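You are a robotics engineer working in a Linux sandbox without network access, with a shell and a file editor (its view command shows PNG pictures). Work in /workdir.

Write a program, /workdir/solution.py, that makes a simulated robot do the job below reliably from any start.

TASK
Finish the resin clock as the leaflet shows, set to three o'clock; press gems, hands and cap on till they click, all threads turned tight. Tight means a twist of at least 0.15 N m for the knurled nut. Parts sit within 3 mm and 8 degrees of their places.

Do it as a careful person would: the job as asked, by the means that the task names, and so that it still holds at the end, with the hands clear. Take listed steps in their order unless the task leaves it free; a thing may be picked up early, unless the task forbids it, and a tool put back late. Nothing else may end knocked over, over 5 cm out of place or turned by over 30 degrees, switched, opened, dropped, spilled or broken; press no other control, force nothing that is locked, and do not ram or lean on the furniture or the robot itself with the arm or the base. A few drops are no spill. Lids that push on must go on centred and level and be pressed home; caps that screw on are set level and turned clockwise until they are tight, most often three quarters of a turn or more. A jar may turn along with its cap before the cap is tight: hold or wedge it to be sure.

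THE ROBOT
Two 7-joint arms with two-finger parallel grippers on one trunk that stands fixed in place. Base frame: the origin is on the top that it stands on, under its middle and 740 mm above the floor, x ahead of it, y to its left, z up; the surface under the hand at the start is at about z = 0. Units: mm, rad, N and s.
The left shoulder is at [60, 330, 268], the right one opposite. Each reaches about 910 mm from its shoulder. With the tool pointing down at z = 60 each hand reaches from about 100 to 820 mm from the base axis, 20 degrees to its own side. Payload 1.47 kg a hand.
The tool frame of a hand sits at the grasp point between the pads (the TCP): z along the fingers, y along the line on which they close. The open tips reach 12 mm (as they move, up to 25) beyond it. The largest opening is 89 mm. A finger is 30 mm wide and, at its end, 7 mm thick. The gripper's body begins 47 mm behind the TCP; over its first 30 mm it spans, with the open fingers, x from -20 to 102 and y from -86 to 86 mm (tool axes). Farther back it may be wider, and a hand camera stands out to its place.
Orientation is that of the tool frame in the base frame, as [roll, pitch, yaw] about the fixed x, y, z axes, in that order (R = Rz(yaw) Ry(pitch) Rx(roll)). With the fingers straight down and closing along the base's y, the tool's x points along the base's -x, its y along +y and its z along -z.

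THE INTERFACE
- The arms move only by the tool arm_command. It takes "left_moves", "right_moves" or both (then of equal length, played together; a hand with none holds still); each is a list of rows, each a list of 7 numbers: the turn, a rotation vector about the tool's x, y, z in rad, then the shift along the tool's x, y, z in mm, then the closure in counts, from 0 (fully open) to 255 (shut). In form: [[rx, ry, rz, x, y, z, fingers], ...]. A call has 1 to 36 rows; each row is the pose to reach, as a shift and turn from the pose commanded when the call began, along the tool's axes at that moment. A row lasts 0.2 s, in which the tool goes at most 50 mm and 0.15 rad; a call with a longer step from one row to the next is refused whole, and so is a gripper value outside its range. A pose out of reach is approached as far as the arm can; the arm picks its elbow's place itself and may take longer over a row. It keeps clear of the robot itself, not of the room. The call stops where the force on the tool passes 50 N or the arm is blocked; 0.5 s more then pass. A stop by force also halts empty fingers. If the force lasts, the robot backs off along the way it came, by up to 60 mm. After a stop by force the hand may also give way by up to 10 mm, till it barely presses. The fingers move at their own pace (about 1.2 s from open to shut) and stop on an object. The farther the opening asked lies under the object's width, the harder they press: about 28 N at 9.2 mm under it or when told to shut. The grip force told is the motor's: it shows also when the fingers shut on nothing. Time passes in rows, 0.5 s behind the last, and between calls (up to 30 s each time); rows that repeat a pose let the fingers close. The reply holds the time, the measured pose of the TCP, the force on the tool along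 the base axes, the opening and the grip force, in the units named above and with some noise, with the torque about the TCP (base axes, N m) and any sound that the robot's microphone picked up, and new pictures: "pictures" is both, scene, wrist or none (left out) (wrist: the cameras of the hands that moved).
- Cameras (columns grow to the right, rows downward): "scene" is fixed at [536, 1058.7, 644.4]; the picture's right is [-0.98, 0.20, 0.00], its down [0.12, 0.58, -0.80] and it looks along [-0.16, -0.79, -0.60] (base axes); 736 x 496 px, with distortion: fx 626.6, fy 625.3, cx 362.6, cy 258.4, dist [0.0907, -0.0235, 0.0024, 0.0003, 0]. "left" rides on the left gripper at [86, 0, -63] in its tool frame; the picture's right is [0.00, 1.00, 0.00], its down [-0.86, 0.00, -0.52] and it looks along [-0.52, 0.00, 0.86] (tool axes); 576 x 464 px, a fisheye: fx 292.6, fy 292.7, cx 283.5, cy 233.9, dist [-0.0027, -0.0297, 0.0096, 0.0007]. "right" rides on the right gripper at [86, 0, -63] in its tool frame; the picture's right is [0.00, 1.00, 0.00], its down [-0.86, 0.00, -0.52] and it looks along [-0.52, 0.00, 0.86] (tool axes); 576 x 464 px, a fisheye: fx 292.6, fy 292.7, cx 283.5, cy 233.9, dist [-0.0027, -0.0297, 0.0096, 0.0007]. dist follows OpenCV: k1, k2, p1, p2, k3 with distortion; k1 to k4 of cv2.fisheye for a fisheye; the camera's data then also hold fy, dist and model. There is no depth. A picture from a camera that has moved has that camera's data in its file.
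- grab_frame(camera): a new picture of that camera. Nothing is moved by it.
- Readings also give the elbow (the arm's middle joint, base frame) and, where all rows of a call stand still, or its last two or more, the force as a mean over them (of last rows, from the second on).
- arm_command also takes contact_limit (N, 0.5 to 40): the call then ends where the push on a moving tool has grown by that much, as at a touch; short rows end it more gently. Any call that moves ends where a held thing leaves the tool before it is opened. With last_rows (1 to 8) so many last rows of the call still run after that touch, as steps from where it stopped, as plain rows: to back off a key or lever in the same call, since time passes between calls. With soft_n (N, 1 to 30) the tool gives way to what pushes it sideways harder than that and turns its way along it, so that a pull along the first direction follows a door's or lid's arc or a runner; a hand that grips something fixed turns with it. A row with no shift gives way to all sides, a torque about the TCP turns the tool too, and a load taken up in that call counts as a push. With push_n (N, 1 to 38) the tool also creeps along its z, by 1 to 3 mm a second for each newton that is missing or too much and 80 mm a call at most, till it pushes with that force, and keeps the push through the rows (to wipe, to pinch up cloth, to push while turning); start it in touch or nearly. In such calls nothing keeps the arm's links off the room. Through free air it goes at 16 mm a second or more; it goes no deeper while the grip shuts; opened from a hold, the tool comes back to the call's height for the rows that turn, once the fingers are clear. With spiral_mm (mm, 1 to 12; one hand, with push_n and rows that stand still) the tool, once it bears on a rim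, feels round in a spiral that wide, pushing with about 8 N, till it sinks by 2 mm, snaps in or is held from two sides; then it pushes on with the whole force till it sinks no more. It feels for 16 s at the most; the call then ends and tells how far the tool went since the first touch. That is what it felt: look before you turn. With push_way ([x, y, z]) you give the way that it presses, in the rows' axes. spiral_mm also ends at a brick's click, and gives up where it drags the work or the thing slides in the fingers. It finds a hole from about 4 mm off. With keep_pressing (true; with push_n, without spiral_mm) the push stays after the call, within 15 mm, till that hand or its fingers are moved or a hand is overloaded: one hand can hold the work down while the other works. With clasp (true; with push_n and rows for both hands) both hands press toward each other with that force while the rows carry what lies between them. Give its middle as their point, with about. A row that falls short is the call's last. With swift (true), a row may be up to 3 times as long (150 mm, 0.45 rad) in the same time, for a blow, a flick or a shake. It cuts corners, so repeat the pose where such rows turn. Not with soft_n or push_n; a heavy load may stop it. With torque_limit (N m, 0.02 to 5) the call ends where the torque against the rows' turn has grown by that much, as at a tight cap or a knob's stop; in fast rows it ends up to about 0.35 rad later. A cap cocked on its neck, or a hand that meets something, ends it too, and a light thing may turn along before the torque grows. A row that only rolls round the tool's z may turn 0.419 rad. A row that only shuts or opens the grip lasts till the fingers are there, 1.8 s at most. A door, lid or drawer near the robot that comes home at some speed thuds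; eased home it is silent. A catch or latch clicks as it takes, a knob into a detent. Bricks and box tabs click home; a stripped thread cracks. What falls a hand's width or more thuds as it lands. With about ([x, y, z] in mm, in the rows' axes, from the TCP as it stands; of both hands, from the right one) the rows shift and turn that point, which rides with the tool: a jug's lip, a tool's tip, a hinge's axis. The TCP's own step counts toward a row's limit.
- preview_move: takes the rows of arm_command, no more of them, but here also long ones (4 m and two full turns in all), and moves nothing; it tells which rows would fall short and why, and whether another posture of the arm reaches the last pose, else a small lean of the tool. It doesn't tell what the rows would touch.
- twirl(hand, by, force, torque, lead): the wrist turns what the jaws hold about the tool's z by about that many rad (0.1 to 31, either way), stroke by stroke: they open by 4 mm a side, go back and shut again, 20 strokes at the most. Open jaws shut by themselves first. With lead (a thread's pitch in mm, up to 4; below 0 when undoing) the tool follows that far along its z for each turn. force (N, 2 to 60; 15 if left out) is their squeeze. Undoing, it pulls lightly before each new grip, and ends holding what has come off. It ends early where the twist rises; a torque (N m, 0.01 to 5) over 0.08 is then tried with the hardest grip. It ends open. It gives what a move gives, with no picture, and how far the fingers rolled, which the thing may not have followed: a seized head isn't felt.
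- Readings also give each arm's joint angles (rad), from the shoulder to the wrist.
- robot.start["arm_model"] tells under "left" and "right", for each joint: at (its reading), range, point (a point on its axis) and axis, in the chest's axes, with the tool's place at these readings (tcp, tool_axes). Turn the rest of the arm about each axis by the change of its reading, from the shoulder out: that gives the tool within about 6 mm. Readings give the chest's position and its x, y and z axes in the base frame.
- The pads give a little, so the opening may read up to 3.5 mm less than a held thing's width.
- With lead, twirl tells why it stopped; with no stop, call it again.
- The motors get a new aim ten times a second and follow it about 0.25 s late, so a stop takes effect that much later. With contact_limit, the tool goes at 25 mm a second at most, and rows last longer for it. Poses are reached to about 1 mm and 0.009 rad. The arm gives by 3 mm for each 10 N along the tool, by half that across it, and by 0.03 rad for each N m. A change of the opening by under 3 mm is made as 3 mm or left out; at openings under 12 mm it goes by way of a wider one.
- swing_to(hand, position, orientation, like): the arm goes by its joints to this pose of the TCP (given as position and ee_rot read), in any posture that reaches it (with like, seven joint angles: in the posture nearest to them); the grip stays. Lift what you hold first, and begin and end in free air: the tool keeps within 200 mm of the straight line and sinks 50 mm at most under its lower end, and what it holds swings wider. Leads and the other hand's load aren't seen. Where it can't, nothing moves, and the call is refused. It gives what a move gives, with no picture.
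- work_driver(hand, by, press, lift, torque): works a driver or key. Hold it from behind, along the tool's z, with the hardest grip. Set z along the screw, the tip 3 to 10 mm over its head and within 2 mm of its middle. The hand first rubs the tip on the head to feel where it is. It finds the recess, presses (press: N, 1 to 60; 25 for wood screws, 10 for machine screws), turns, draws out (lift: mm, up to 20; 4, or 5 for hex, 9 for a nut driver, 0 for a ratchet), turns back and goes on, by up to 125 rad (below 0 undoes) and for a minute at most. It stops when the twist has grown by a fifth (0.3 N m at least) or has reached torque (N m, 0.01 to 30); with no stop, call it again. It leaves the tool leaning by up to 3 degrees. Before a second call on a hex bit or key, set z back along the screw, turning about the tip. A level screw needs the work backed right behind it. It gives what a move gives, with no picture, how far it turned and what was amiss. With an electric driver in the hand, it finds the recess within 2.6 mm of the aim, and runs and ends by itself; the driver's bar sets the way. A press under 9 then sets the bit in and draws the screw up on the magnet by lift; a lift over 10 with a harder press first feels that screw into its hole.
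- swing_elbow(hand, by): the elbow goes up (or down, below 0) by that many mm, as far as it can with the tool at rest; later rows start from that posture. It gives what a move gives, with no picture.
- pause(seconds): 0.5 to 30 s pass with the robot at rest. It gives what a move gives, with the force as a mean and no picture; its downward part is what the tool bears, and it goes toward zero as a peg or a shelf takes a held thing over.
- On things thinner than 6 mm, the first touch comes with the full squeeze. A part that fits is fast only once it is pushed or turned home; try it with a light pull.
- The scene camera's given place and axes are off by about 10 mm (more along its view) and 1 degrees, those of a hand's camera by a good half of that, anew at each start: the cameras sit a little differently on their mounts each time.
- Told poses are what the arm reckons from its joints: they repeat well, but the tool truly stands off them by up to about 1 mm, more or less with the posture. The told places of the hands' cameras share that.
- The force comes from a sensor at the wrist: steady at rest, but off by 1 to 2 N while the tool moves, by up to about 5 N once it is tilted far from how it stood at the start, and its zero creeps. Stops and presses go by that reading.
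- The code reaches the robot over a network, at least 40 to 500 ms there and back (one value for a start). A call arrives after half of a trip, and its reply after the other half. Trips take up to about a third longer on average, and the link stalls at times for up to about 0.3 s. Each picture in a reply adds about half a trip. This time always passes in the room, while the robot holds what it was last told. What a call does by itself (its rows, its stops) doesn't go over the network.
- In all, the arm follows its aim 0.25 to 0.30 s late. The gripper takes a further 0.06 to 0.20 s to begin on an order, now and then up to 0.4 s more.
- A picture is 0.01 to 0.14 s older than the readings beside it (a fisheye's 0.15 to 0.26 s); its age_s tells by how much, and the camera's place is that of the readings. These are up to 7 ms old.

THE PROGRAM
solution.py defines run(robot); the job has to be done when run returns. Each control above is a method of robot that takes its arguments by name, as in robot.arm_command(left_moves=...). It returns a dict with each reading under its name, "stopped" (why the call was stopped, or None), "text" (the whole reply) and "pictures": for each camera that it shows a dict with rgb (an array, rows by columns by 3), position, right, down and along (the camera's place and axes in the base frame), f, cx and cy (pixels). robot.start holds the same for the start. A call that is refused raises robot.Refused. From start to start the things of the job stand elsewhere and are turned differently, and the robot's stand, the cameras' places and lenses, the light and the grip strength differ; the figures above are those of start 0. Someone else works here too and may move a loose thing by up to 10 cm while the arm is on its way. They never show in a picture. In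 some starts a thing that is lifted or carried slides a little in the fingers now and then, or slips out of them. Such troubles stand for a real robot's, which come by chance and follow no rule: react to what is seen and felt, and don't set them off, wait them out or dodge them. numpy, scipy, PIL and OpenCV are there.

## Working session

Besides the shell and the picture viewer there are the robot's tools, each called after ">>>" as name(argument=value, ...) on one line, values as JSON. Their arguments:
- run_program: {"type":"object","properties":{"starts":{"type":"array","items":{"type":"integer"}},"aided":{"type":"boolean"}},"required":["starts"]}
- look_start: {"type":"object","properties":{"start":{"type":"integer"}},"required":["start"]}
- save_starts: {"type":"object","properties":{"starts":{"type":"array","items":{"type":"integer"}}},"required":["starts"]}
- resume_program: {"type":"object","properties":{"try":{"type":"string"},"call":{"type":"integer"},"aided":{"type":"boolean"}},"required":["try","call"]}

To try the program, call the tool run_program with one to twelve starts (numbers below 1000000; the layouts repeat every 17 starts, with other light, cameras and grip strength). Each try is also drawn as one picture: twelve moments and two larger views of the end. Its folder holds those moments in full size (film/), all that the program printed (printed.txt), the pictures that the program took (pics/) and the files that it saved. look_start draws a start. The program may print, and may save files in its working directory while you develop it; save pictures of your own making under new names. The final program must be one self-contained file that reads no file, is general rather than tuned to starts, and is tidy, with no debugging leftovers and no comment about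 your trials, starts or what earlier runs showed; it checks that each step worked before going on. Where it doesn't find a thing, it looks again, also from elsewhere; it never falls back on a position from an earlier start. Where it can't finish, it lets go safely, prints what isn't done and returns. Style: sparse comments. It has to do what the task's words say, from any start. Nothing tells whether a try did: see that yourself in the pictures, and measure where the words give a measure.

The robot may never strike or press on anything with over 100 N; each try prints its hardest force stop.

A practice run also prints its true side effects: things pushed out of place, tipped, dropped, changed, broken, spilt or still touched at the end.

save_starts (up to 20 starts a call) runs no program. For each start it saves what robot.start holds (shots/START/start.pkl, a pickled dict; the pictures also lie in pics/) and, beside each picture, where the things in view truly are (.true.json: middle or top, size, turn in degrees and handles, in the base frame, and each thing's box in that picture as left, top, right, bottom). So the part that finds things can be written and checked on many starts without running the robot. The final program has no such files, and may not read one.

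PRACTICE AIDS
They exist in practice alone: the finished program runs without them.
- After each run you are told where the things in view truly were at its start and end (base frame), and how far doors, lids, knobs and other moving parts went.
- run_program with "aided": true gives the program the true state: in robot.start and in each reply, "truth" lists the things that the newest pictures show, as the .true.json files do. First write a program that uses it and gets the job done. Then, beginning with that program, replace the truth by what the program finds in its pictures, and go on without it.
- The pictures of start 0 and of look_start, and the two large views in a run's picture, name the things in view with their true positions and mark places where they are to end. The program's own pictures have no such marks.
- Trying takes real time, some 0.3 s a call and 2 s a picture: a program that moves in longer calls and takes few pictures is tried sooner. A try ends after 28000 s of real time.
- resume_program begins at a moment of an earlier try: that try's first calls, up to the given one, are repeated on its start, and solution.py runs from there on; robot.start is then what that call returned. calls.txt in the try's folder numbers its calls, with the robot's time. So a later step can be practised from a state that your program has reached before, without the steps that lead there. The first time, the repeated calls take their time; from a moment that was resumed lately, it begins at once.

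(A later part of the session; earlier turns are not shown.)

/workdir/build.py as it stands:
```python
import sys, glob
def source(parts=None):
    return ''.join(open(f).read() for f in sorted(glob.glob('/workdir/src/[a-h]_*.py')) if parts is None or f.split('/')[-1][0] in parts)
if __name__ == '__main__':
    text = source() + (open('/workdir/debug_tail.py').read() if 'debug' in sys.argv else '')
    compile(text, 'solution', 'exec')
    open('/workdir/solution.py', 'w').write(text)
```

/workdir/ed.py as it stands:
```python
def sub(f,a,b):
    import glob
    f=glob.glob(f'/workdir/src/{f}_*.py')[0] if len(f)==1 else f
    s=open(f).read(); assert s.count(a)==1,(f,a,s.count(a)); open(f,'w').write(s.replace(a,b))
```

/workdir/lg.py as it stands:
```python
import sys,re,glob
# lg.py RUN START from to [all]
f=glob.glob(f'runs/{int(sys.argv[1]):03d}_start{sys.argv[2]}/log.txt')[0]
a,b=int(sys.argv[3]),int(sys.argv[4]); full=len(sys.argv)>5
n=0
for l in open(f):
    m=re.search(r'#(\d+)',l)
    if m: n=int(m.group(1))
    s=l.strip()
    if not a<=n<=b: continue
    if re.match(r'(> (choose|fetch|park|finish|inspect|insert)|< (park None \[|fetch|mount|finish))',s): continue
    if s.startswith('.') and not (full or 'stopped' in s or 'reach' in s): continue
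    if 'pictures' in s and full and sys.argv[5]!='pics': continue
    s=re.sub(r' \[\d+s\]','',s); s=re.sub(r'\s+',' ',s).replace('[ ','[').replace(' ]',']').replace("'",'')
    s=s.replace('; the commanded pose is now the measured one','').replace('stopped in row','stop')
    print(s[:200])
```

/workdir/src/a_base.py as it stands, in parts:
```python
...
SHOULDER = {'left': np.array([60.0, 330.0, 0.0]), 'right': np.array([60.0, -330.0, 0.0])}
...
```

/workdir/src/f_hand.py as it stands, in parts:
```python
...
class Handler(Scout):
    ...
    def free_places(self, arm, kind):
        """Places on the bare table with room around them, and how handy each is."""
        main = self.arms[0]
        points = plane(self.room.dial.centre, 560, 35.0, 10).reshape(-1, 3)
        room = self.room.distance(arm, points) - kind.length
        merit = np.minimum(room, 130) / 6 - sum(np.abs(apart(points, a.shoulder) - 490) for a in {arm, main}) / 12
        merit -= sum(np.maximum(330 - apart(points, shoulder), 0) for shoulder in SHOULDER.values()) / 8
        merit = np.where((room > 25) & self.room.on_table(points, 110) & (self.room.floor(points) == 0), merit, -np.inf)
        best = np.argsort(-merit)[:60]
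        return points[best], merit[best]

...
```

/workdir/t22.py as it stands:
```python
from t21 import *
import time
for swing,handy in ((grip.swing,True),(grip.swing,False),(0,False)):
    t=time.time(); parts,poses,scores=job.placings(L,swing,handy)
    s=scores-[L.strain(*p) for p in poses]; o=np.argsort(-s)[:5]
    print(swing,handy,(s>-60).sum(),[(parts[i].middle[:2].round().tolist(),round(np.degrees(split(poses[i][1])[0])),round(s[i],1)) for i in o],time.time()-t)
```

```bash
cd /workdir; python3 - <<'EOF'
from ed import sub
sub('f','''for shoulder in SHOULDER.values()) / 8
''','''for shoulder in SHOULDER.values()) / 8
        merit -= np.maximum(arm.shoulder[0] - points[:, 0], 0) / 7
''')
EOF
python3 t22.py | sed 's/np.float64//g' | cut -c1-200; python3 lg.py 56 556 200 224 all | cut -c1-150 | head -36
```

```text
1.5707963267948966 True 0 [([306.0, -9.0], 150, (-86.7)), ([586.0, -254.0], 120, (-88.5)), ([621.0, -289.0], 120, (-121.8)), ([516.0, -464.0], 90, (-179.5)), ([516.0, -499.0], 90, (-202.7))] 0.7800717
1.5707963267948966 False 19 [([306.0, -9.0], 150, (-8.9)), ([586.0, -254.0], 120, (-20.1)), ([271.0, 131.0], -60, (-21.2)), ([621.0, -289.0], 120, (-24.7)), ([236.0, 201.0], -60, (-29.0))] 0.411587953
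0 False 120 [([306.0, 131.0], 0, (8.8)), ([341.0, 131.0], 0, (8.0)), ([306.0, -9.0], -90, (6.4)), ([306.0, -9.0], 150, (6.2)), ([271.0, 166.0], 120, (-0.3))] 0.4095487594604492
. #200 426 r [308.8 -286.6 48.] F [0.1 0. -0.5] g 0.0
. #201 428 r [309. -286.5 48.2] F [0.1 0. -0.4] g 29.9
. #202 429 r [308.7 -286.7 78.6] F [0.1 0. -0.5] g 29.9
< press True
. #203 430 r [309.1 -285.1 106.1] F [0.2 0. -0.5] g 29.9
< inspect <black gem [309.5 -286.5 36.5] yaw 225 tilt 0 fl 24 m 0.00 s 0 mg 0>
truth []
. #205 435 r [284.8 27.9 109.4] F [0. 0. 0.1] g 88.9
. #206 438 r [275.3 140.2 64.8] F [-0.3 0.2 -0.1] g 88.9
> examine #207 r <black gem [268.5 156.7 12.5] yaw 0 tilt 0 fl 0 m 0.93 s 338 mg 199>
. #208 443 r [248.8 -0.6 109.5] F [0.1 -0.2 -0.3] g 88.9
. #209 446 r [251.3 1. 109.9] F [-0.2 0. -0.5] g 88.9
. #210 449 r [248.9 -0.2 109.6] F [0.1 -0.1 -0.4] g 88.9
. #211 452 r [252.8 113.4 110.] F [0.1 0.5 -0.3] g 88.9
. #212 453 r [254.3 150.4 65.9] F [-0.1 0.2 -0.6] g 88.9
< examine None
> search #213 r [268.5 156.7 12.5]
. #214 456 r [211.5 133.3 200.9] F [-0.2 0.2 -0.2] g 88.9
. #216 460 r [249.2 -0. 201.] F [-0.1 0.3 0.1] g 88.9
. #217 463 r [250.1 -0.1 200.6] F [-0.4 -0.2 -0.1] g 88.9
. #218 466 r [249.7 -0.4 200.8] F [-0.4 -0.7 -0.3] g 88.9
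. #219 469 r [292. 100. 200.4] F [-0.5 0. -0.4] g 88.9
< search None
. #221 478 r [405.8 -344.9 271.2] F [-0.2 0. -0.6] g 88.9
. #222 480 r [436.2 -466.8 289.9] F [-0.4 0.1 -0.3] g 88.9
. #223 481 r swing_elbow {by: 200} [435.9 -466.1 289.8] F [-0.5 -0.1 -0.3] g 88.9
. #224 484 l [308.3 207.7 179.7] F [0.1 1. 0.] g 88.9
```

```bash
cd /workdir; n=$(grep -n "< press False" runs/056_start504/log.txt | cut -d: -f1); sed -n "$((n-16)),$((n+22))p" runs/056_start504/log.txt | sed 's/  */ /g' | cut -c1-140; grep -h twirl runs/056_start511/log.txt | sed 's/  */ /g;s/{.*}//' | cut -c1-250 | tail -3
```

```text
 . #832 1874 r {'pictures': 'wrist'} [ 309.2 -220.5 146.1] F [ 0.5 -0.3 -0.3] g 25.5
 < inspect <cap [ 308.7 -220. 76. ] yaw 360 tilt 0 fl 70 m 0.00 s 0 mg 0> [1605s]
 truth [('pink rosette', [310.0, -220.0, 36.0], 89.0, 0), ('knurled nut', [310.0, -220.0, 44.0], 124.0, 0)]
 > press #832 r cap [ 309.6 -219.9 76.1]
 . #833 1877 r [ 309.6 -219.7 94.4] F [ 0.8 -0.4 -0.3] g 0.0
 . #834 1879 r {'contact_limit': 4.0} [ 309.5 -220.1 83.4] F [ 0.5 -0.4 0.2] g 0.0 TOUCH
 . #835 1881 r {'push_n': 14} [ 310.1 -219.6 83.2] F [-4.3 -2.7 12.7] g 0.0
 . #836 1883 r {'push_n': 22} [ 311.3 -219.5 82.5] F [-7.6 -5.2 23.3] g 0.0
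 . #837 1884 r {'push_n': 30} [ 311.4 -219.5 82.4] F [-11. -6.4 29.6] g 0.0
 . #838 1886 r {'push_n': 38} [ 311.5 -219.5 82.4] F [-14.6 -8.2 37.4] g 0.0
 . #839 1887 r [ 311.2 -219.4 82.1] F [-16.6 -8. 39.3] g 0.0
 . #840 1888 r [ 310.9 -219.2 81.4] F [-16.1 -8.5 39.7] g 0.0
 . #841 1889 r [ 310.9 -219.2 81.4] F [-17.3 -9.2 42.6] g 0.0
 . #842 1890 r [ 310.4 -219.6 81.3] F [-8.5 -2.9 19.5] g 0.0
 . #843 1893 r [ 310.5 -219.7 81.8] F [ 0.5 -0.3 -0.2] g 30.0
 . #844 1894 r [ 309.8 -220.3 104.1] F [ 0.9 -0.4 -0.2] g 30.0
 < press False [1630s]
 > inspect #844 r cap
 . #845 1896 r [ 309.6 -219.5 146.1] F [ 0.7 -0.4 -0.3] g 30.0
 . #846 1897 r {'pictures': 'wrist'} [ 309.2 -220.1 145.4] F [ 0.8 -0.5 -0.5] g 30.0
 < inspect <cap [ 309.4 -220. 76. ] yaw 360 tilt 0 fl 70 m 0.00 s 0 mg 0> [1632s]
 truth [('pink rosette', [310.0, -220.0, 36.0], 89.0, 0), ('knurled nut', [310.0, -220.0, 44.0], 124.0, 0)]
 > press #846 r cap [ 309.4 -220. 76. ]
 . #847 1899 r [ 309.8 -219.7 95. ] F [ 0.8 -0.1 -0.1] g 0.0
 . #848 1902 r {'contact_limit': 4.0} [ 309.3 -220.2 81.8] F [ 0.3 -0.2 0.6] g 0.0 TOUCH
 . #849 1904 r {'push_n': 14} [ 309.8 -220. 81.7] F [-5.8 -2.9 13.3] g 0.0 heard: snap
 . #850 1905 r [ 309.4 -220.6 86.4] F [ 0.9 -0.3 -0.3] g 0.0
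 . #851 1907 r [ 309.5 -220.6 86.3] F [ 0.9 -0.3 -0.3] g 30.0
 . #852 1908 r [ 309.1 -220.7 115.8] F [ 0.8 -0.4 -0.3] g 30.0
 < press True [1643s]
 > inspect #852 r cap
 . #853 1910 r [ 309.2 -220.4 146.3] F [ 0.6 -0.3 -0.2] g 30.0
 . #854 1910 r {'pictures': 'wrist'} [ 309.2 -220.4 146.1] F [ 0.7 -0.3 -0.2] g 30.0
 < inspect <cap [ 309. -220.3 76. ] yaw 360 tilt 0 fl 70 m 0.00 s 0 mg 0> [1645s]
 truth [('pink rosette', [310.0, -220.0, 36.0], 89.0, 0), ('knurled nut', [310.0, -220.0, 44.0], 124.0, 0)]
 < finish True [1645s]
< mount True [1645s]
. #855 1912 r [ 309.5 -220.1 199.7] F [ 0.8 -0.1 -0.1] g 30.0
 . #661 1552 r twirl  [ 309.9 -220.2 43.6] F [ 1.1 -0.3 0.8] g 36.0 q [-0.2 -0.5 0.8 2.9 0.5 0.7 2.8] e88 fingers rolled: 6.283
 . #664 1583 r twirl  [ 309.3 -220.6 43.2] F [ 1.5 -0.3 1.1] g 36.0 q [-0.2 -0.5 0.8 2.9 0.5 0.7 2.8] e88 fingers rolled: 6.283
 . #668 1623 r twirl  [ 309.7 -219.7 41.9] F [ 1.2 -0.3 0.9] g 36.4 e70 fingers rolled: 5.812 stopped: the twist at the wrist rose to the torque asked for
```

```bash
cd /workdir; python3 build.py debug
```

```text
(no output)
```

>>> run_program(starts=[556,63,64,65,67,68,71,73,75,76], aided=true)

```text
start 556: the program ran to its end; ended at 1391 s after 770 calls; force stops 0; side effects: none; picture: runs/057_start556/film.png
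truly, at the start (base frame, mm): pink rosette middle [477.0, -366.0, 4.0], turned 74.0 degrees; red gem middle [136.0, -163.0, 11.0], turned -23.0 degrees; red gem middle [284.0, 53.0, 11.0], turned -152.0 degrees; black gem middle [234.0, -403.0, 11.0], turned 77.0 degrees; orange gem middle [186.0, 80.0, 11.0], turned -149.0 degrees; black gem middle [268.0, 156.0, 11.0], turned 146.0 degrees; green gem middle [373.0, -458.0, 11.0], turned 15.0 degrees; green gem middle [366.0, 3.0, 11.0], turned 134.0 degrees; black gem middle [177.0, -320.0, 11.0], turned 7.0 degrees; purple gem middle [243.0, 83.0, 11.0], turned 133.0 degrees; purple gem middle [251.0, 15.0, 11.0], turned -2.0 degrees; black gem middle [315.0, -18.0, 11.0], turned -26.0 degrees; knurled nut middle [530.0, -298.0, 5.0], turned 158.0 degrees; hour hand middle [651.0, -342.0, 5.0], turned -19.0 degrees; minute hand middle [324.0, -553.0, 5.0], turned -121.0 degrees; spindle cap middle [549.0, -410.0, 7.0], turned -123.0 degrees
truly, at the end (base frame, mm): pink rosette middle [375.0, -220.0, 36.0], turned -178.0 degrees; red gem middle [467.0, -242.0, 35.0], turned 157.0 degrees; red gem middle [466.0, -193.0, 35.0], turned 29.0 degrees; black gem middle [441.0, -151.0, 35.0], turned -87.0 degrees; orange gem middle [402.0, -310.0, 35.0], turned -103.0 degrees; orange gem middle [352.0, -311.0, 35.0], turned 87.0 degrees; black gem middle [309.0, -288.0, 35.0], turned -124.0 degrees; green gem middle [284.0, -246.0, 35.0], turned -178.0 degrees; green gem middle [283.0, -196.0, 35.0], turned -14.0 degrees; black gem middle [307.0, -153.0, 35.0], turned 88.0 degrees; purple gem middle [398.0, -127.0, 35.0], turned -16.0 degrees; purple gem middle [349.0, -128.0, 35.0], turned 75.0 degrees; black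 gem middle [444.0, -285.0, 35.0], turned 155.0 degrees; knurled nut middle [375.0, -219.0, 44.0], turned -115.0 degrees; hour hand middle [392.0, -236.0, 56.0], turned -45.0 degrees; minute hand middle [401.0, -194.0, 65.0], turned -46.0 degrees
events  calls 653 1258s

start 63: the program ran to its end; ended at 1713 s after 833 calls; force stops 0; side effects: none; picture: runs/057_start63/film.png
truly, at the start (base frame, mm): pink rosette middle [476.0, -366.0, 4.0], turned 74.0 degrees; red gem middle [136.0, -163.0, 11.0], turned -23.0 degrees; red gem middle [284.0, 53.0, 11.0], turned -152.0 degrees; black gem middle [233.0, -403.0, 11.0], turned 77.0 degrees; orange gem middle [186.0, 80.0, 11.0], turned -149.0 degrees; black gem middle [268.0, 156.0, 11.0], turned 146.0 degrees; green gem middle [373.0, -458.0, 11.0], turned 15.0 degrees; green gem middle [366.0, 3.0, 11.0], turned 134.0 degrees; black gem middle [177.0, -320.0, 11.0], turned 7.0 degrees; purple gem middle [243.0, 83.0, 11.0], turned 133.0 degrees; purple gem middle [251.0, 15.0, 11.0], turned -2.0 degrees; black gem middle [315.0, -18.0, 11.0], turned -26.0 degrees; knurled nut middle [530.0, -298.0, 5.0], turned 158.0 degrees; hour hand middle [651.0, -343.0, 5.0], turned -19.0 degrees; minute hand middle [324.0, -553.0, 5.0], turned -121.0 degrees; spindle cap middle [549.0, -410.0, 7.0], turned -123.0 degrees
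truly, at the end (base frame, mm): pink rosette middle [375.0, -219.0, 36.0], turned 179.0 degrees; red gem middle [466.0, -246.0, 35.0], turned 170.0 degrees; red gem middle [467.0, -197.0, 35.0], turned 27.0 degrees; black gem middle [310.0, -150.0, 35.0], turned -90.0 degrees; orange gem middle [348.0, -310.0, 35.0], turned -105.0 degrees; orange gem middle [397.0, -312.0, 35.0], turned 85.0 degrees; black gem middle [440.0, -288.0, 35.0], turned -140.0 degrees; green gem middle [284.0, -192.0, 35.0], turned -151.0 degrees; green gem middle [282.0, -241.0, 35.0], turned -47.0 degrees; black gem middle [306.0, -285.0, 35.0], turned 54.0 degrees; purple gem middle [353.0, -127.0, 35.0], turned -19.0 degrees; purple gem middle [402.0, -128.0, 35.0], turned 72.0 degrees; black gem middle [444.0, -154.0, 35.0], turned -177.0 degrees; knurled nut middle [375.0, -219.0, 44.0], turned -102.0 degrees; hour hand middle [392.0, -236.0, 56.0], turned -44.0 degrees; minute hand middle [401.0, -194.0, 65.0], turned -46.0 degrees
events align calls 703 1503s

start 64: the program ran to its end; ended at 2188 s after 982 calls; force stops 0; side effects: none; picture: runs/057_start64/film.png
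truly, at the start (base frame, mm): pink rosette middle [165.0, 12.0, 4.0], turned -163.0 degrees; red gem middle [703.0, 314.0, 11.0], turned -98.0 degrees; red gem middle [366.0, 368.0, 11.0], turned 60.0 degrees; black gem middle [253.0, 391.0, 11.0], turned 102.0 degrees; orange gem middle [473.0, 421.0, 11.0], turned -4.0 degrees; orange gem middle [620.0, 277.0, 8.0], turned 115.0 degrees; black gem middle [605.0, 228.0, 11.0], turned -154.0 degrees; green gem middle [653.0, 303.0, 11.0], turned -4.0 degrees; green gem middle [791.0, 398.0, 11.0], turned -17.0 degrees; black gem middle [602.0, 549.0, 11.0], turned 56.0 degrees; purple gem middle [401.0, 409.0, 11.0], turned 66.0 degrees; purple gem middle [368.0, 497.0, 11.0], turned 45.0 degrees; black gem middle [337.0, 400.0, 11.0], turned 179.0 degrees; knurled nut middle [265.0, 99.0, 5.0], turned -116.0 degrees; hour hand middle [37.0, 170.0, 5.0], turned -92.0 degrees; minute hand middle [283.0, 5.0, 5.0], turned 21.0 degrees
truly, at the end (base frame, mm): pink rosette middle [416.0, 191.0, 36.0], turned -136.0 degrees; red gem middle [440.0, 99.0, 35.0], turned 18.0 degrees; red gem middle [390.0, 100.0, 35.0], turned 159.0 degrees; black gem middle [352.0, 260.0, 35.0], turned 65.0 degrees; orange gem middle [326.0, 218.0, 35.0], turned -173.0 degrees; orange gem middle [325.0, 169.0, 35.0], turned 170.0 degrees; black gem middle [486.0, 256.0, 35.0], turned 143.0 degrees; green gem middle [444.0, 282.0, 35.0], turned 131.0 degrees; green gem middle [395.0, 283.0, 35.0], turned -4.0 degrees; black gem middle [348.0, 125.0, 35.0], turned 136.0 degrees; purple gem middle [508.0, 164.0, 35.0], turned 170.0 degrees; purple gem middle [510.0, 213.0, 35.0], turned 134.0 degrees; black gem middle [483.0, 122.0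, 35.0], turned -93.0 degrees; knurled nut middle [417.0, 191.0, 44.0], turned 47.0 degrees; hour hand middle [400.0, 174.0, 56.0], turned -135.0 degrees; minute hand middle [442.0, 165.0, 65.0], turned -137.0 degrees
events search recover mount set_down set_down set_down set_down set_down swing+ set_down swing+ set_down calls 826 1795s

start 65: the program ran to its end; ended at 1644 s after 815 calls; force stops 0; side effects: none; picture: runs/057_start65/film.png
truly, at the start (base frame, mm): pink rosette middle [447.0, -459.0, 4.0], turned -25.0 degrees; red gem middle [231.0, -111.0, 11.0], turned -16.0 degrees; red gem middle [102.0, -106.0, 11.0], turned 53.0 degrees; black gem middle [489.0, -59.0, 11.0], turned -179.0 degrees; orange gem middle [147.0, -19.0, 11.0], turned -131.0 degrees; orange gem middle [159.0, -135.0, 11.0], turned 107.0 degrees; black gem middle [507.0, 46.0, 11.0], turned -33.0 degrees; green gem middle [270.0, 141.0, 11.0], turned -44.0 degrees; green gem middle [476.0, -103.0, 11.0], turned 18.0 degrees; black gem middle [529.0, 124.0, 11.0], turned -128.0 degrees; purple gem middle [446.0, -16.0, 11.0], turned 11.0 degrees; purple gem middle [436.0, -82.0, 11.0], turned -121.0 degrees; black gem middle [160.0, -231.0, 11.0], turned -120.0 degrees; knurled nut middle [261.0, -478.0, 5.0], turned -56.0 degrees; hour hand middle [178.0, -553.0, 5.0], turned 97.0 degrees; minute hand middle [399.0, -634.0, 5.0], turned -20.0 degrees
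truly, at the end (base frame, mm): pink rosette middle [360.0, -270.0, 36.0], turned 133.0 degrees; red gem middle [405.0, -354.0, 35.0], turned 163.0 degrees; red gem middle [441.0, -320.0, 35.0], turned -113.0 degrees; black gem middle [357.0, -365.0, 35.0], turned -76.0 degrees; orange gem middle [310.0, -351.0, 35.0], turned -74.0 degrees; orange gem middle [276.0, -315.0, 35.0], turned -76.0 degrees; black gem middle [265.0, -267.0, 35.0], turned 160.0 degrees; green gem middle [315.0, -186.0, 35.0], turned 163.0 degrees; green gem middle [279.0, -220.0, 35.0], turned 150.0 degrees; black gem middle [363.0, -175.0, 35.0], turned 80.0 degrees; purple gem middle [444.0, -225.0, 35.0], turned 173.0 degrees; purple gem middle [410.0, -189.0, 35.0], turned -94.0 degrees; black gem middle [455.0, -273.0, 35.0], turned 75.0 degrees; knurled nut middle [360.0, -270.0, 44.0], turned 136.0 degrees; hour hand middle [362.0, -294.0, 56.0], turned -85.0 degrees; minute hand middle [396.0, -270.0, 65.0], turned -90.0 degrees
events swing+ align calls 695 1436s

start 67: the program ran to its end; ended at 1766 s after 897 calls; force stops 0; side effects: none; picture: runs/057_start67/film.png
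truly, at the start (base frame, mm): pink rosette middle [394.0, -488.0, 4.0], turned -123.0 degrees; red gem middle [256.0, 158.0, 11.0], turned 72.0 degrees; red gem middle [265.0, -115.0, 11.0], turned 176.0 degrees; black gem middle [155.0, -248.0, 11.0], turned -100.0 degrees; orange gem middle [472.0, 67.0, 11.0], turned 110.0 degrees; orange gem middle [509.0, -18.0, 11.0], turned 93.0 degrees; black gem middle [219.0, 54.0, 11.0], turned -111.0 degrees; green gem middle [113.0, -252.0, 11.0], turned -69.0 degrees; green gem middle [447.0, -47.0, 11.0], turned 62.0 degrees; black gem middle [466.0, -92.0, 11.0], turned -47.0 degrees; purple gem middle [173.0, -22.0, 11.0], turned 24.0 degrees; purple gem middle [219.0, -91.0, 11.0], turned 57.0 degrees; black gem middle [131.0, -67.0, 11.0], turned -164.0 degrees; knurled nut middle [328.0, -519.0, 5.0], turned -10.0 degrees; hour hand middle [281.0, -684.0, 5.0], turned -145.0 degrees; minute hand middle [332.0, -586.0, 5.0], turned -93.0 degrees
truly, at the end (base frame, mm): pink rosette middle [360.0, -270.0, 36.0], turned 44.0 degrees; red gem middle [441.0, -320.0, 35.0], turned -95.0 degrees; red gem middle [405.0, -353.0, 35.0], turned 129.0 degrees; black gem middle [455.0, -272.0, 35.0], turned 87.0 degrees; orange gem middle [277.0, -315.0, 35.0], turned -65.0 degrees; orange gem middle [310.0, -351.0, 35.0], turned -29.0 degrees; black gem middle [265.0, -267.0, 35.0], turned 82.0 degrees; green gem middle [315.0, -186.0, 35.0], turned -177.0 degrees; green gem middle [279.0, -220.0, 35.0], turned 165.0 degrees; black gem middle [358.0, -365.0, 35.0], turned 57.0 degrees; purple gem middle [444.0, -225.0, 35.0], turned 155.0 degrees; purple gem middle [410.0, -189.0, 35.0], turned -94.0 degrees;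 black gem middle [363.0, -175.0, 35.0], turned 29.0 degrees; knurled nut middle [360.0, -270.0, 44.0], turned 171.0 degrees; hour hand middle [360.0, -294.0, 56.0], turned -89.0 degrees; minute hand middle [396.0, -269.0, 65.0], turned -89.0 degrees
events search set_down swing- swing+ set_down align calls 760 1534s

start 68: the program ran to its end; ended at 1650 s after 875 calls; force stops 0; side effects: none; picture: runs/057_start68/film.png
truly, at the start (base frame, mm): pink rosette middle [119.0, 124.0, 4.0], turned 130.0 degrees; red gem middle [254.0, 310.0, 11.0], turned 5.0 degrees; red gem middle [739.0, 336.0, 11.0], turned 1.0 degrees; black gem middle [750.0, 211.0, 11.0], turned 57.0 degrees; orange gem middle [741.0, 281.0, 11.0], turned -9.0 degrees; orange gem middle [455.0, 501.0, 11.0], turned -150.0 degrees; black gem middle [651.0, 558.0, 11.0], turned -73.0 degrees; green gem middle [479.0, 343.0, 9.0], turned -178.0 degrees; green gem middle [684.0, 194.0, 11.0], turned -11.0 degrees; black gem middle [398.0, 429.0, 11.0], turned 122.0 degrees; purple gem middle [604.0, 160.0, 11.0], turned 66.0 degrees; purple gem middle [626.0, 209.0, 11.0], turned -168.0 degrees; black gem middle [548.0, 110.0, 11.0], turned -149.0 degrees; knurled nut middle [356.0, -21.0, 5.0], turned -36.0 degrees; hour hand middle [199.0, 129.0, 5.0], turned 134.0 degrees; minute hand middle [189.0, -88.0, 5.0], turned -3.0 degrees
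truly, at the end (base frame, mm): pink rosette middle [417.0, 191.0, 36.0], turned 179.0 degrees; red gem middle [391.0, 99.0, 35.0], turned -26.0 degrees; red gem middle [440.0, 99.0, 35.0], turned 105.0 degrees; black gem middle [486.0, 257.0, 35.0], turned -33.0 degrees; orange gem middle [325.0, 168.0, 35.0], turned 96.0 degrees; orange gem middle [326.0, 217.0, 35.0], turned -106.0 degrees; black gem middle [349.0, 125.0, 35.0], turned 16.0 degrees; green gem middle [444.0, 282.0, 35.0], turned 8.0 degrees; green gem middle [394.0, 283.0, 35.0], turned -101.0 degrees; black gem middle [351.0, 259.0, 35.0], turned -134.0 degrees; purple gem middle [508.0, 164.0, 35.0], turned -70.0 degrees; purple gem middle [509.0, 213.0, 35.0], turned -35.0 degrees; black gem middle [483.0, 122.0, 35.0], turned 59.0 degrees; knurled nut middle [417.0, 191.0, 44.0], turned 142.0 degrees; hour hand middle [400.0, 174.0, 56.0], turned -135.0 degrees; minute hand middle [443.0, 166.0, 65.0], turned -134.0 degrees
events search take- swing- swing+ set_down swing- swing+ set_down align calls 739 1466s

start 71: the program ran to its end; ended at 2104 s after 1075 calls; force stops 0; side effects: none; picture: runs/057_start71/film.png
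truly, at the start (base frame, mm): pink rosette middle [451.0, -453.0, 4.0], turned 81.0 degrees; red gem middle [118.0, -108.0, 11.0], turned -65.0 degrees; red gem middle [194.0, -130.0, 11.0], turned -85.0 degrees; black gem middle [286.0, 267.0, 11.0], turned -66.0 degrees; orange gem middle [486.0, 119.0, 11.0], turned 90.0 degrees; orange gem middle [530.0, 154.0, 11.0], turned 27.0 degrees; black gem middle [481.0, 31.0, 11.0], turned 144.0 degrees; green gem middle [353.0, -406.0, 11.0], turned -133.0 degrees; green gem middle [450.0, 176.0, 11.0], turned -95.0 degrees; black gem middle [134.0, -159.0, 11.0], turned 65.0 degrees; purple gem middle [441.0, 124.0, 11.0], turned 58.0 degrees; purple gem middle [164.0, 11.0, 11.0], turned 89.0 degrees; black gem middle [150.0, -49.0, 11.0], turned -138.0 degrees; knurled nut middle [367.0, -485.0, 5.0], turned 160.0 degrees; hour hand middle [282.0, -354.0, 5.0], turned -65.0 degrees; minute hand middle [278.0, -551.0, 5.0], turned 129.0 degrees
truly, at the end (base frame, mm): pink rosette middle [360.0, -171.0, 36.0], turned -136.0 degrees; red gem middle [405.0, -254.0, 35.0], turned 130.0 degrees; red gem middle [441.0, -220.0, 35.0], turned 107.0 degrees; black gem middle [363.0, -75.0, 35.0], turned -130.0 degrees; orange gem middle [310.0, -251.0, 35.0], turned -77.0 degrees; orange gem middle [276.0, -215.0, 35.0], turned -135.0 degrees; black gem middle [455.0, -173.0, 35.0], turned -142.0 degrees; green gem middle [279.0, -120.0, 35.0], turned 60.0 degrees; green gem middle [315.0, -86.0, 35.0], turned 128.0 degrees; black gem middle [357.0, -265.0, 35.0], turned -118.0 degrees; purple gem middle [444.0, -125.0, 35.0], turned -93.0 degrees; purple gem middle [410.0, -89.0, 35.0], turned 178.0 degrees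; black gem middle [265.0, -167.0, 35.0], turned -62.0 degrees; knurled nut middle [360.0, -170.0, 44.0], turned -6.0 degrees; hour hand middle [360.0, -194.0, 56.0], turned -90.0 degrees; minute hand middle [396.0, -170.0, 65.0], turned -90.0 degrees
events search recover mount search set_down swing+ set_down swing- swing+ set_down swing+ set_down search recover mount set_down set_down swing+ swing+ calls 902 1747s

start 73: the program ran to its end; ended at 1597 s after 898 calls; force stops 0; side effects: none; picture: runs/057_start73/film.png
truly, at the start (base frame, mm): pink rosette middle [352.0, -555.0, 4.0], turned -79.0 degrees; red gem middle [137.0, -26.0, 11.0], turned 105.0 degrees; red gem middle [504.0, -80.0, 11.0], turned 36.0 degrees; black gem middle [457.0, 13.0, 11.0], turned 177.0 degrees; orange gem middle [239.0, 249.0, 11.0], turned 64.0 degrees; orange gem middle [175.0, -122.0, 11.0], turned -150.0 degrees; black gem middle [404.0, 204.0, 12.0], turned -112.0 degrees; green gem middle [113.0, -108.0, 11.0], turned 3.0 degrees; green gem middle [162.0, 43.0, 11.0], turned 43.0 degrees; black gem middle [469.0, 141.0, 11.0], turned -150.0 degrees; purple gem middle [304.0, 250.0, 11.0], turned -83.0 degrees; purple gem middle [480.0, 59.0, 11.0], turned 45.0 degrees; black gem middle [508.0, -126.0, 11.0], turned -164.0 degrees; knurled nut middle [231.0, -464.0, 5.0], turned 152.0 degrees; hour hand middle [468.0, -497.0, 5.0], turned 76.0 degrees; minute hand middle [334.0, -475.0, 5.0], turned 118.0 degrees
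truly, at the end (base frame, mm): pink rosette middle [360.0, -169.0, 36.0], turned 89.0 degrees; red gem middle [406.0, -253.0, 35.0], turned -90.0 degrees; red gem middle [442.0, -219.0, 35.0], turned -130.0 degrees; black gem middle [455.0, -172.0, 35.0], turned 10.0 degrees; orange gem middle [277.0, -216.0, 35.0], turned -87.0 degrees; orange gem middle [311.0, -251.0, 35.0], turned 43.0 degrees; black gem middle [362.0, -75.0, 35.0], turned -147.0 degrees; green gem middle [314.0, -87.0, 35.0], turned -132.0 degrees; green gem middle [279.0, -121.0, 35.0], turned 147.0 degrees; black gem middle [358.0, -265.0, 35.0], turned 44.0 degrees; purple gem middle [443.0, -124.0, 35.0], turned 126.0 degrees; purple gem middle [409.0, -88.0, 35.0], turned -106.0 degrees; black gem middle [265.0, -168.0, 35.0], turned 75.0 degrees; knurled nut middle [360.0, -170.0, 44.0], turned 2.0 degrees; hour hand middle [360.0, -194.0, 56.0], turned -90.0 degrees; minute hand middle [396.0, -169.0, 65.0], turned -88.0 degrees
events swing- swing+ set_down set_down swing+ set_down calls 756 1443s

start 75: the program ran to its end; ended at 1540 s after 751 calls; force stops 0; side effects: none; picture: runs/057_start75/film.png
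truly, at the start (base frame, mm): pink rosette middle [318.0, 366.0, 4.0], turned -157.0 degrees; red gem middle [360.0, 343.0, 11.0], turned -5.0 degrees; red gem middle [681.0, 268.0, 11.0], turned 131.0 degrees; black gem middle [388.0, 393.0, 11.0], turned 69.0 degrees; orange gem middle [603.0, 471.0, 17.0], turned 87.0 degrees; orange gem middle [731.0, 282.0, 11.0], turned 127.0 degrees; black gem middle [629.0, 262.0, 11.0], turned 64.0 degrees; green gem middle [331.0, 461.0, 11.0], turned 110.0 degrees; green gem middle [574.0, 244.0, 11.0], turned -80.0 degrees; black gem middle [763.0, 401.0, 11.0], turned 134.0 degrees; purple gem middle [693.0, 347.0, 11.0], turned -16.0 degrees; purple gem middle [591.0, 149.0, 11.0], turned -161.0 degrees; black gem middle [773.0, 343.0, 11.0], turned -90.0 degrees; knurled nut middle [192.0, -61.0, 5.0], turned 129.0 degrees; hour hand middle [291.0, 57.0, 5.0], turned -71.0 degrees; minute hand middle [112.0, 166.0, 5.0], turned 163.0 degrees
truly, at the end (base frame, mm): pink rosette middle [417.0, 190.0, 36.0], turned -45.0 degrees; red gem middle [393.0, 99.0, 35.0], turned 10.0 degrees; red gem middle [442.0, 99.0, 35.0], turned -124.0 degrees; black gem middle [485.0, 123.0, 35.0], turned 159.0 degrees; orange gem middle [326.0, 215.0, 35.0], turned 147.0 degrees; orange gem middle [326.0, 166.0, 35.0], turned -128.0 degrees; black gem middle [485.0, 258.0, 35.0], turned -176.0 degrees; green gem middle [442.0, 282.0, 35.0], turned -145.0 degrees; green gem middle [393.0, 282.0, 35.0], turned 55.0 degrees; black gem middle [350.0, 123.0, 35.0], turned 104.0 degrees; purple gem middle [509.0, 215.0, 35.0], turned 104.0 degrees; purple gem middle [509.0, 166.0, 35.0], turned 19.0 degrees; black gem middle [350.0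, 257.0, 35.0], turned 31.0 degrees; knurled nut middle [418.0, 190.0, 44.0], turned -86.0 degrees; hour hand middle [401.0, 173.0, 56.0], turned -133.0 degrees; minute hand middle [444.0, 166.0, 65.0], turned -133.0 degrees
events swing+ swing+ set_down calls 637 1362s

start 76: the program ran to its end; ended at 1422 s after 770 calls; force stops 0; side effects: none; picture: runs/057_start76/film.png
truly, at the start (base frame, mm): pink rosette middle [428.0, -443.0, 4.0], turned -27.0 degrees; red gem middle [124.0, 120.0, 11.0], turned -12.0 degrees; red gem middle [224.0, -280.0, 11.0], turned -160.0 degrees; black gem middle [315.0, 52.0, 11.0], turned -173.0 degrees; orange gem middle [361.0, 13.0, 11.0], turned -20.0 degrees; orange gem middle [334.0, -17.0, 11.0], turned 96.0 degrees; black gem middle [142.0, -193.0, 11.0], turned 135.0 degrees; green gem middle [319.0, -334.0, 11.0], turned -111.0 degrees; green gem middle [245.0, -147.0, 11.0], turned -131.0 degrees; black gem middle [173.0, -224.0, 11.0], turned -167.0 degrees; purple gem middle [137.0, -86.0, 11.0], turned 33.0 degrees; purple gem middle [186.0, -168.0, 11.0], turned -39.0 degrees; black gem middle [263.0, 113.0, 11.0], turned -108.0 degrees; knurled nut middle [569.0, -270.0, 5.0], turned 41.0 degrees; hour hand middle [587.0, -532.0, 5.0], turned -143.0 degrees; minute hand middle [625.0, -350.0, 5.0], turned 161.0 degrees
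truly, at the end (base frame, mm): pink rosette middle [410.0, -183.0, 36.0], turned 134.0 degrees; red gem middle [503.0, -161.0, 35.0], turned -28.0 degrees; red gem middle [501.0, -211.0, 35.0], turned -12.0 degrees; black gem middle [341.0, -249.0, 35.0], turned 20.0 degrees; orange gem middle [383.0, -275.0, 35.0], turned 173.0 degrees; orange gem middle [433.0, -276.0, 35.0], turned 64.0 degrees; black gem middle [476.0, -253.0, 35.0], turned 88.0 degrees; green gem middle [318.0, -206.0, 35.0], turned 22.0 degrees; green gem middle [319.0, -157.0, 35.0], turned -58.0 degrees; black gem middle [479.0, -118.0, 35.0], turned 133.0 degrees; purple gem middle [437.0, -93.0, 35.0], turned -119.0 degrees; purple gem middle [388.0, -91.0, 35.0], turned -56.0 degrees; black gem middle [345.0, -115.0, 35.0], turned 101.0 degrees; knurled nut middle [410.0, -184.0, 45.0], turned -137.0 degrees; hour hand middle [428.0, -200.0, 56.0], turned -44.0 degrees; minute hand middle [436.0, -158.0, 65.0], turned -45.0 degrees
events  calls 647 1286s
```

```bash
cd /workdir; n=$(grep -n "> mount .* hour hand" runs/057_start65/log.txt | tail -1 | cut -d: -f1); sed -n "$n,$((n+62))p" runs/057_start65/log.txt | sed 's/  */ /g' | grep -v "pictures\|^ > inspect" | cut -c1-170; cat hands.py
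```

```text
> mount #590 r hour hand at 3
 . #591 1438 r [ 431.9 -257.8 241.7] F [ 0. -0.3 0.8] g 15.2
 . #592 1440 r [ 432.8 -254. 240.4] F [-0.1 -0.4 1.1] g 15.2
 > insert #592 r hour hand at 3 [ 361.8 -269.7 53.6] 
 . #593 1444 r [ 407.3 -259.4 193.4] F [-0.2 -0.4 0.9] g 15.2
 . #594 1447 r [ 382.4 -265.1 148.7] F [ 0. -0.3 1. ] g 15.2
 . #595 1450 r [ 361.5 -270.3 90.2] F [-0.1 -0.3 0.7] g 15.2
 . #596 1451 r [ 361.8 -269.9 82.3] F [-0.2 -0.3 0.8] g 15.2
 ! held [('hour hand', array([23.7, -5.3, 0.4]), -89.0, 0)]
 . #598 1456 r {'contact_limit': 4.0} [ 362.1 -269.5 61.9] F [ 0. -0.4 0.9] g 15.2 TOUCH
 . #599 1458 r {'push_n': 10} [ 362.1 -269.3 61. ] F [-5. 0. 9.6] g 15.2
 . #600 1460 r {'push_n': 10, 'spiral_mm': 4} [ 361.6 -269.1 53.5] F [ 0.4 -0.1 1. ] g 15.2 the right tool went since the first touch: [-1.5, 0.3, -7.6] heard: snap stopp
 < insert True [1284s]
 . #601 1462 r [ 361.5 -269.1 53.5] F [ 0.2 -0.3 0.5] g 28.0
 . #602 1464 r [ 360.5 -269. 83.3] F [ 0. -0.6 1. ] g 28.0
 > finish #602 r hour hand at 3 [ 361.5 -269.2 55.4]
 . #603 1466 r [ 361.5 -269.7 125.7] F [ 0. -0.5 0.8] g 28.0 e62
 < inspect <hour hand [ 361.7 -267.6 55.5] yaw 275 tilt 0 fl 51 m 0.00 s 0 mg 0> [1290s]
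 truth [('pink rosette', [360.0, -270.0, 36.0], 133.0, 0), ('knurled nut', [360.0, -270.0, 44.0], 136.0, 0), ('hour hand', [362.0, -294.0, 56.0], -85.0, 0)]
 < finish True [1290s]
< mount True [1290s]
> fetch #604 minute hand at 12 <minute hand [ 388.5 -669.5 4.5] yaw 70 tilt 0 fl 0 m 0.71 s 486 mg 366> 0
 . #605 1471 r [ 381. -684.7 82.5] F [-0.3 -0.8 1.3] g 88.4
 . #606 1472 r [ 382.7 -684.4 57.4] F [ 0. -0.4 1.5] g 88.4
 > examine #607 r <minute hand [ 388.5 -669.5 4.5] yaw 70 tilt 0 fl 0 m 0.71 s 486 mg 366> 
 . #608 1477 r [ 372.5 -669.3 110.1] F [ 0.1 -0.5 1. ] g 88.4
 . #609 1478 r [ 372.3 -671.3 57. ] F [ 0.2 -0.8 1.2] g 88.4
 < examine <minute hand [ 387.9 -669.7 4.5] yaw 70 tilt 0 fl 0 m 0.82 s 796 mg 362> [1300s]
 truth [('minute hand', [399.0, -634.0, 5.0], -20.0, 0)]
 > choose #610 r 0
 < choose <grip minute hand yaw 250 lean 0.00 swing 0.00 depth 2.0 tip [ 387.9 -669.7 2.5] open 28> [1302s]
 > take #610 r <grip minute hand yaw 250 lean 0.00 swing 0.00 depth 2.0 tip [ 387.9 -669.7 2.5] open 28>
 . #611 1485 r [ 376.5 -670.9 111.2] F [-0.2 -0.5 1.5] g 27.6
 . #612 1488 r [ 381.7 -669.5 108.9] F [ 0. -0.6 1.2] g 27.6
 . #613 1491 r [ 386. -669.7 109.9] F [-0.2 -0.1 0.9] g 27.6
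 . #614 1493 r [ 388.4 -670.3 57.2] F [-0.2 -0.5 0.9] g 27.6
 . #616 1497 r {'contact_limit': 8} [ 387.4 -669.2 18.8] F [ 0.1 -0.2 1.1] g 27.6
 . #617 1500 r {'contact_limit': 5} [ 388.7 -670.1 2.6] F [ 0.1 -0.2 0.8] g 27.6
 . #618 1501 r [ 387.7 -669.5 2.6] F [-0.1 -0.3 1. ] g 27.6
 . #619 1502 r [ 387.8 -669.6 2.7] F [ 0.1 -0.2 1.1] g 16.0
 . #620 1504 r [ 388.2 -669.9 27.6] F [ 0. -0.5 0.6] g 16.0
 < take True [1315s]
< fetch r [1315s]
> mount #620 r minute hand at 12
 > insert #620 r minute hand at 12 [ 361.8 -269.8 63.7] 
 . #621 1509 r [ 361.3 -269.4 109.6] F [ 0.1 -0.8 1. ] g 16.0 e84
 . #622 1510 r [ 361.9 -270.3 91.1] F [-0.1 -0.2 1.2] g 16.0 e77
 . #623 1511 r [ 361.8 -270.2 82.8] F [ 0.1 -0.5 0.7] g 16.0 e74
 ! held [('minute hand', array([36.2, -0.3, -0.2]), -90.0, 0)]
 . #625 1514 r {'contact_limit': 4.0} [ 361.8 -269.9 78.1] F [-0.4 -0.3 1.4] g 16.0 e71 TOUCH
 . #626 1515 r {'push_n': 10} [ 361.9 -269.9 78.2] F [-5.6 -0.9 11.9] g 16.0 e71
 . #627 1518 r {'push_n': 10, 'spiral_mm': 4} [ 360.6 -269.8 64.1] F [-0.3 -0.5 2.2] g 16.0 e67 the right tool went since the first touch: [-2.5, -0.1, -13.9] stopped in 
 < insert True [1331s]
 . #628 1520 r [ 360.6 -269.7 64. ] F [-0.1 -0.4 1.1] g 28.0 e67
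 . #629 1521 r [ 359.8 -269.8 94. ] F [ 0.1 -0.6 0.8] g 28.0 e80
 > finish #629 r minute hand at 12 [ 360.5 -269.8 65.9]
import glob,re,sys,numpy as np
for f in sorted(glob.glob('runs/0*/log.txt')):
    if int(f[5:8])<int(sys.argv[1]): continue
    L=open(f).read().split('\n'); out=[]
    for name in ('hour hand','minute hand'):
        seq=[];on=False;force=0
        for l in L:
            s=l.strip()
            if s.startswith('> mount') : on=name in s
            if s.startswith('< mount'): on=False
            if not on: continue
            if s.startswith('! held') or s.startswith('truth'):
                m=re.search(r"\('%s', (?:array\()?\[[^\]]*\]\)?, (-?[\d.]+), (\d+)"%name,s)
                if m: seq.append(('h' if s[0]=='!' else '')+f'{(float(m[1])+22.5)%45-22.5:+.0f}'+('t'+m[2] if int(m[2])>1 else ''))
            if s.startswith('< inspect <'): seq.append('(%+.0f)'%((float(re.search(r'yaw (\d+)',s)[1])+22.5)%45-22.5))
            if s.startswith('> press'): seq.append('P')
            if s.startswith('> align'): seq.append('A')
            if 'snap' in s: seq.append('*'+(re.search(r"push_n': (\d+)",s) or [0,''])[1])
        out.append(' '.join(seq))
    print(f[5:-8].replace('_start','/'),out[0].ljust(34),'|',out[1])
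```

```bash
cd /workdir; ls; wc -l src/*; python3 hands.py 45 2>&1 | tail -40
```

```text
__pycache__
ba.py
build.py
cam.py
capv.py
capv2.py
capv3.py
capv4.py
capv5.py
collect.py
colours.pkl
data.py
debug_tail.py
dev.py
devrun.py
dials.pkl
ed.py
exp.py
exp_align.py
exp_drop.py
exp_drop2.py
exp_flip.py
exp_hands.py
exp_sw.py
handcases.pkl
hands.py
lg.py
mont.py
near.py
off.py
old_base.py
pics
runs
shots
slips.py
solution.py
src
src_v1
src_v2
src_v3
src_v4
start0
t1.py
t10.py
t11.py
t12.py
t13.py
t14.py
t15.py
t16.py
t17.py
t18.py
t19.py
t2.py
t20.py
t21.py
t22.py
t3.py
t4.py
t5.py
t6.py
t7.py
t8.py
t9.py
truth.pkl
v
x13.npy
  378 src/a_base.py
   96 src/b_dial.py
  229 src/c_parts.py
  220 src/d_room.py
  182 src/e_look.py
  191 src/f_hand.py
  285 src/g_job.py
 1581 total
045/44 h+1 (+1) +1 P *14 (+1) +1          | h+1 (+4) +4t5 A (-1) -1t5 P *30 (-1) -1
045/45 h-1 (+0) -1 P *22 (+0) +0          | h+0 (+2) +1t5 P *30 (+2) +1
045/46 h+0 (+0) +0 P *22 (+1) +0          | h-1 (-2) -2t5 P *22 (-2) -2
045/47 h+0 (+2) +1 P *14 (+2) +1          | h-1 (-3) -2t5 A (-2) -2t5 P *30 (-1) -1
045/48 h+0 (+3) +1 A (+0) +2 P *14 (+3) +2 | h+0 (+1) +1t5 P *22 (+0) +0
045/49                                    | 
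045/50 h+2 (+3) +2 A (+1) +0 P *22 (+2) +0 | h+1 (+2) +1t5 P *38 (+2) +2
045/52 h+6 (+7) +6 A (+0) +1 P *14 (+1) +1 | h+1 (+1) +1t5 P *30 (+2) +1
045/55 h-1 (-1) -1 P *22 (+1) +0          | h+0 (-2) -2t5 P *22 (-3) -2
045/62 h-1 (+0) +0 P *14 (+0) +0          | h-1 (+1) +1t5 P *30 (+1) +1
055/44                                    | 
056/355 h+1 (-2) +0 P *22 (+1) +0          | h-1 (+1) +0t5 P *30 (-2) -2
056/400 h-1 (-1) -1 P *22 (+1) +0          | h+0 (-1) -2t5 P *38 (+1) +1
056/49 h-1 (+0) -1 P *30 (+0) -1          | h+0 (+1) +0t5 P *30 (+0) +0
056/495 h-1 (+0) +0 P *22 (+1) +0          | h+0 (+0) +0t5 P *30 (+0) +0
056/504 h+1 (+1) +1 P *14 (+2) +1          | h+1 (+2) +2t5 P *30 (+3) +2
056/508 h+0 (+0) +0 P *14 (+1) +0          | h+1 (+1) +0t5 P *22 (+0) +0
056/511 h-1 (+0) -1 P *14 (+0) -1          | h+0 (+0) +0t5 P *38 (+0) -1
056/516 h+1 (+2) +1 P *14 (+4) +1          | h-1 (-1) -1t5 P *22 (-1) -1
056/556                                    | 
056/66 h+0 (+1) +0 P *22 (+1) +0          | h+0 (+2) +1t5 P *30 (+1) +0
057/556 h+0 (+1) +0 P *14 (+1) +0          | h-1 (-1) -1t5 P *30 (-2) -1
057/63 h+0 (+2) +1 P *22 (+2) +1          | h-1 (+15) +16t5 A (-1) -1t5 P *22 (-2) -1
057/64 h+0 (+1) +0 P *22 (+1) +0          | h+0 (-1) -1t5 P *30 (-2) -2
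057/65 h+1 *10 (+5) +5                    | h+0 (+3) +2t5 A (-1) -1t5 P *22 (+0) +0
057/67 h+2 (+3) +2 A (+1) +1 P *14 (+2) +1 | h+0 (+1) +1t5 P *30 (+2) +1
057/68 h+0 (+0) +0 P *14 (-1) +0          | h+0 (+7) +7t5 A (+2) +1t5 P *22 (+2) +1
057/71 h+0 (+1) +0 P *14 (+0) +0          | h+0 (+0) +0t5 P *30 (+0) +0
057/73 h+0 (+0) +0 P *22 (+0) +0          | h+2 (+0) +1t5 P *38 (+3) +2
057/75 h-1 (+1) +0 P *22 (+1) +0          | h+0 (+1) +1t5 P *22 (+2) +2
057/76 h+1 (+0) +1 P *14 (+1) +1          | h+1 (+0) +1t5 P *14 (+0) +0
```

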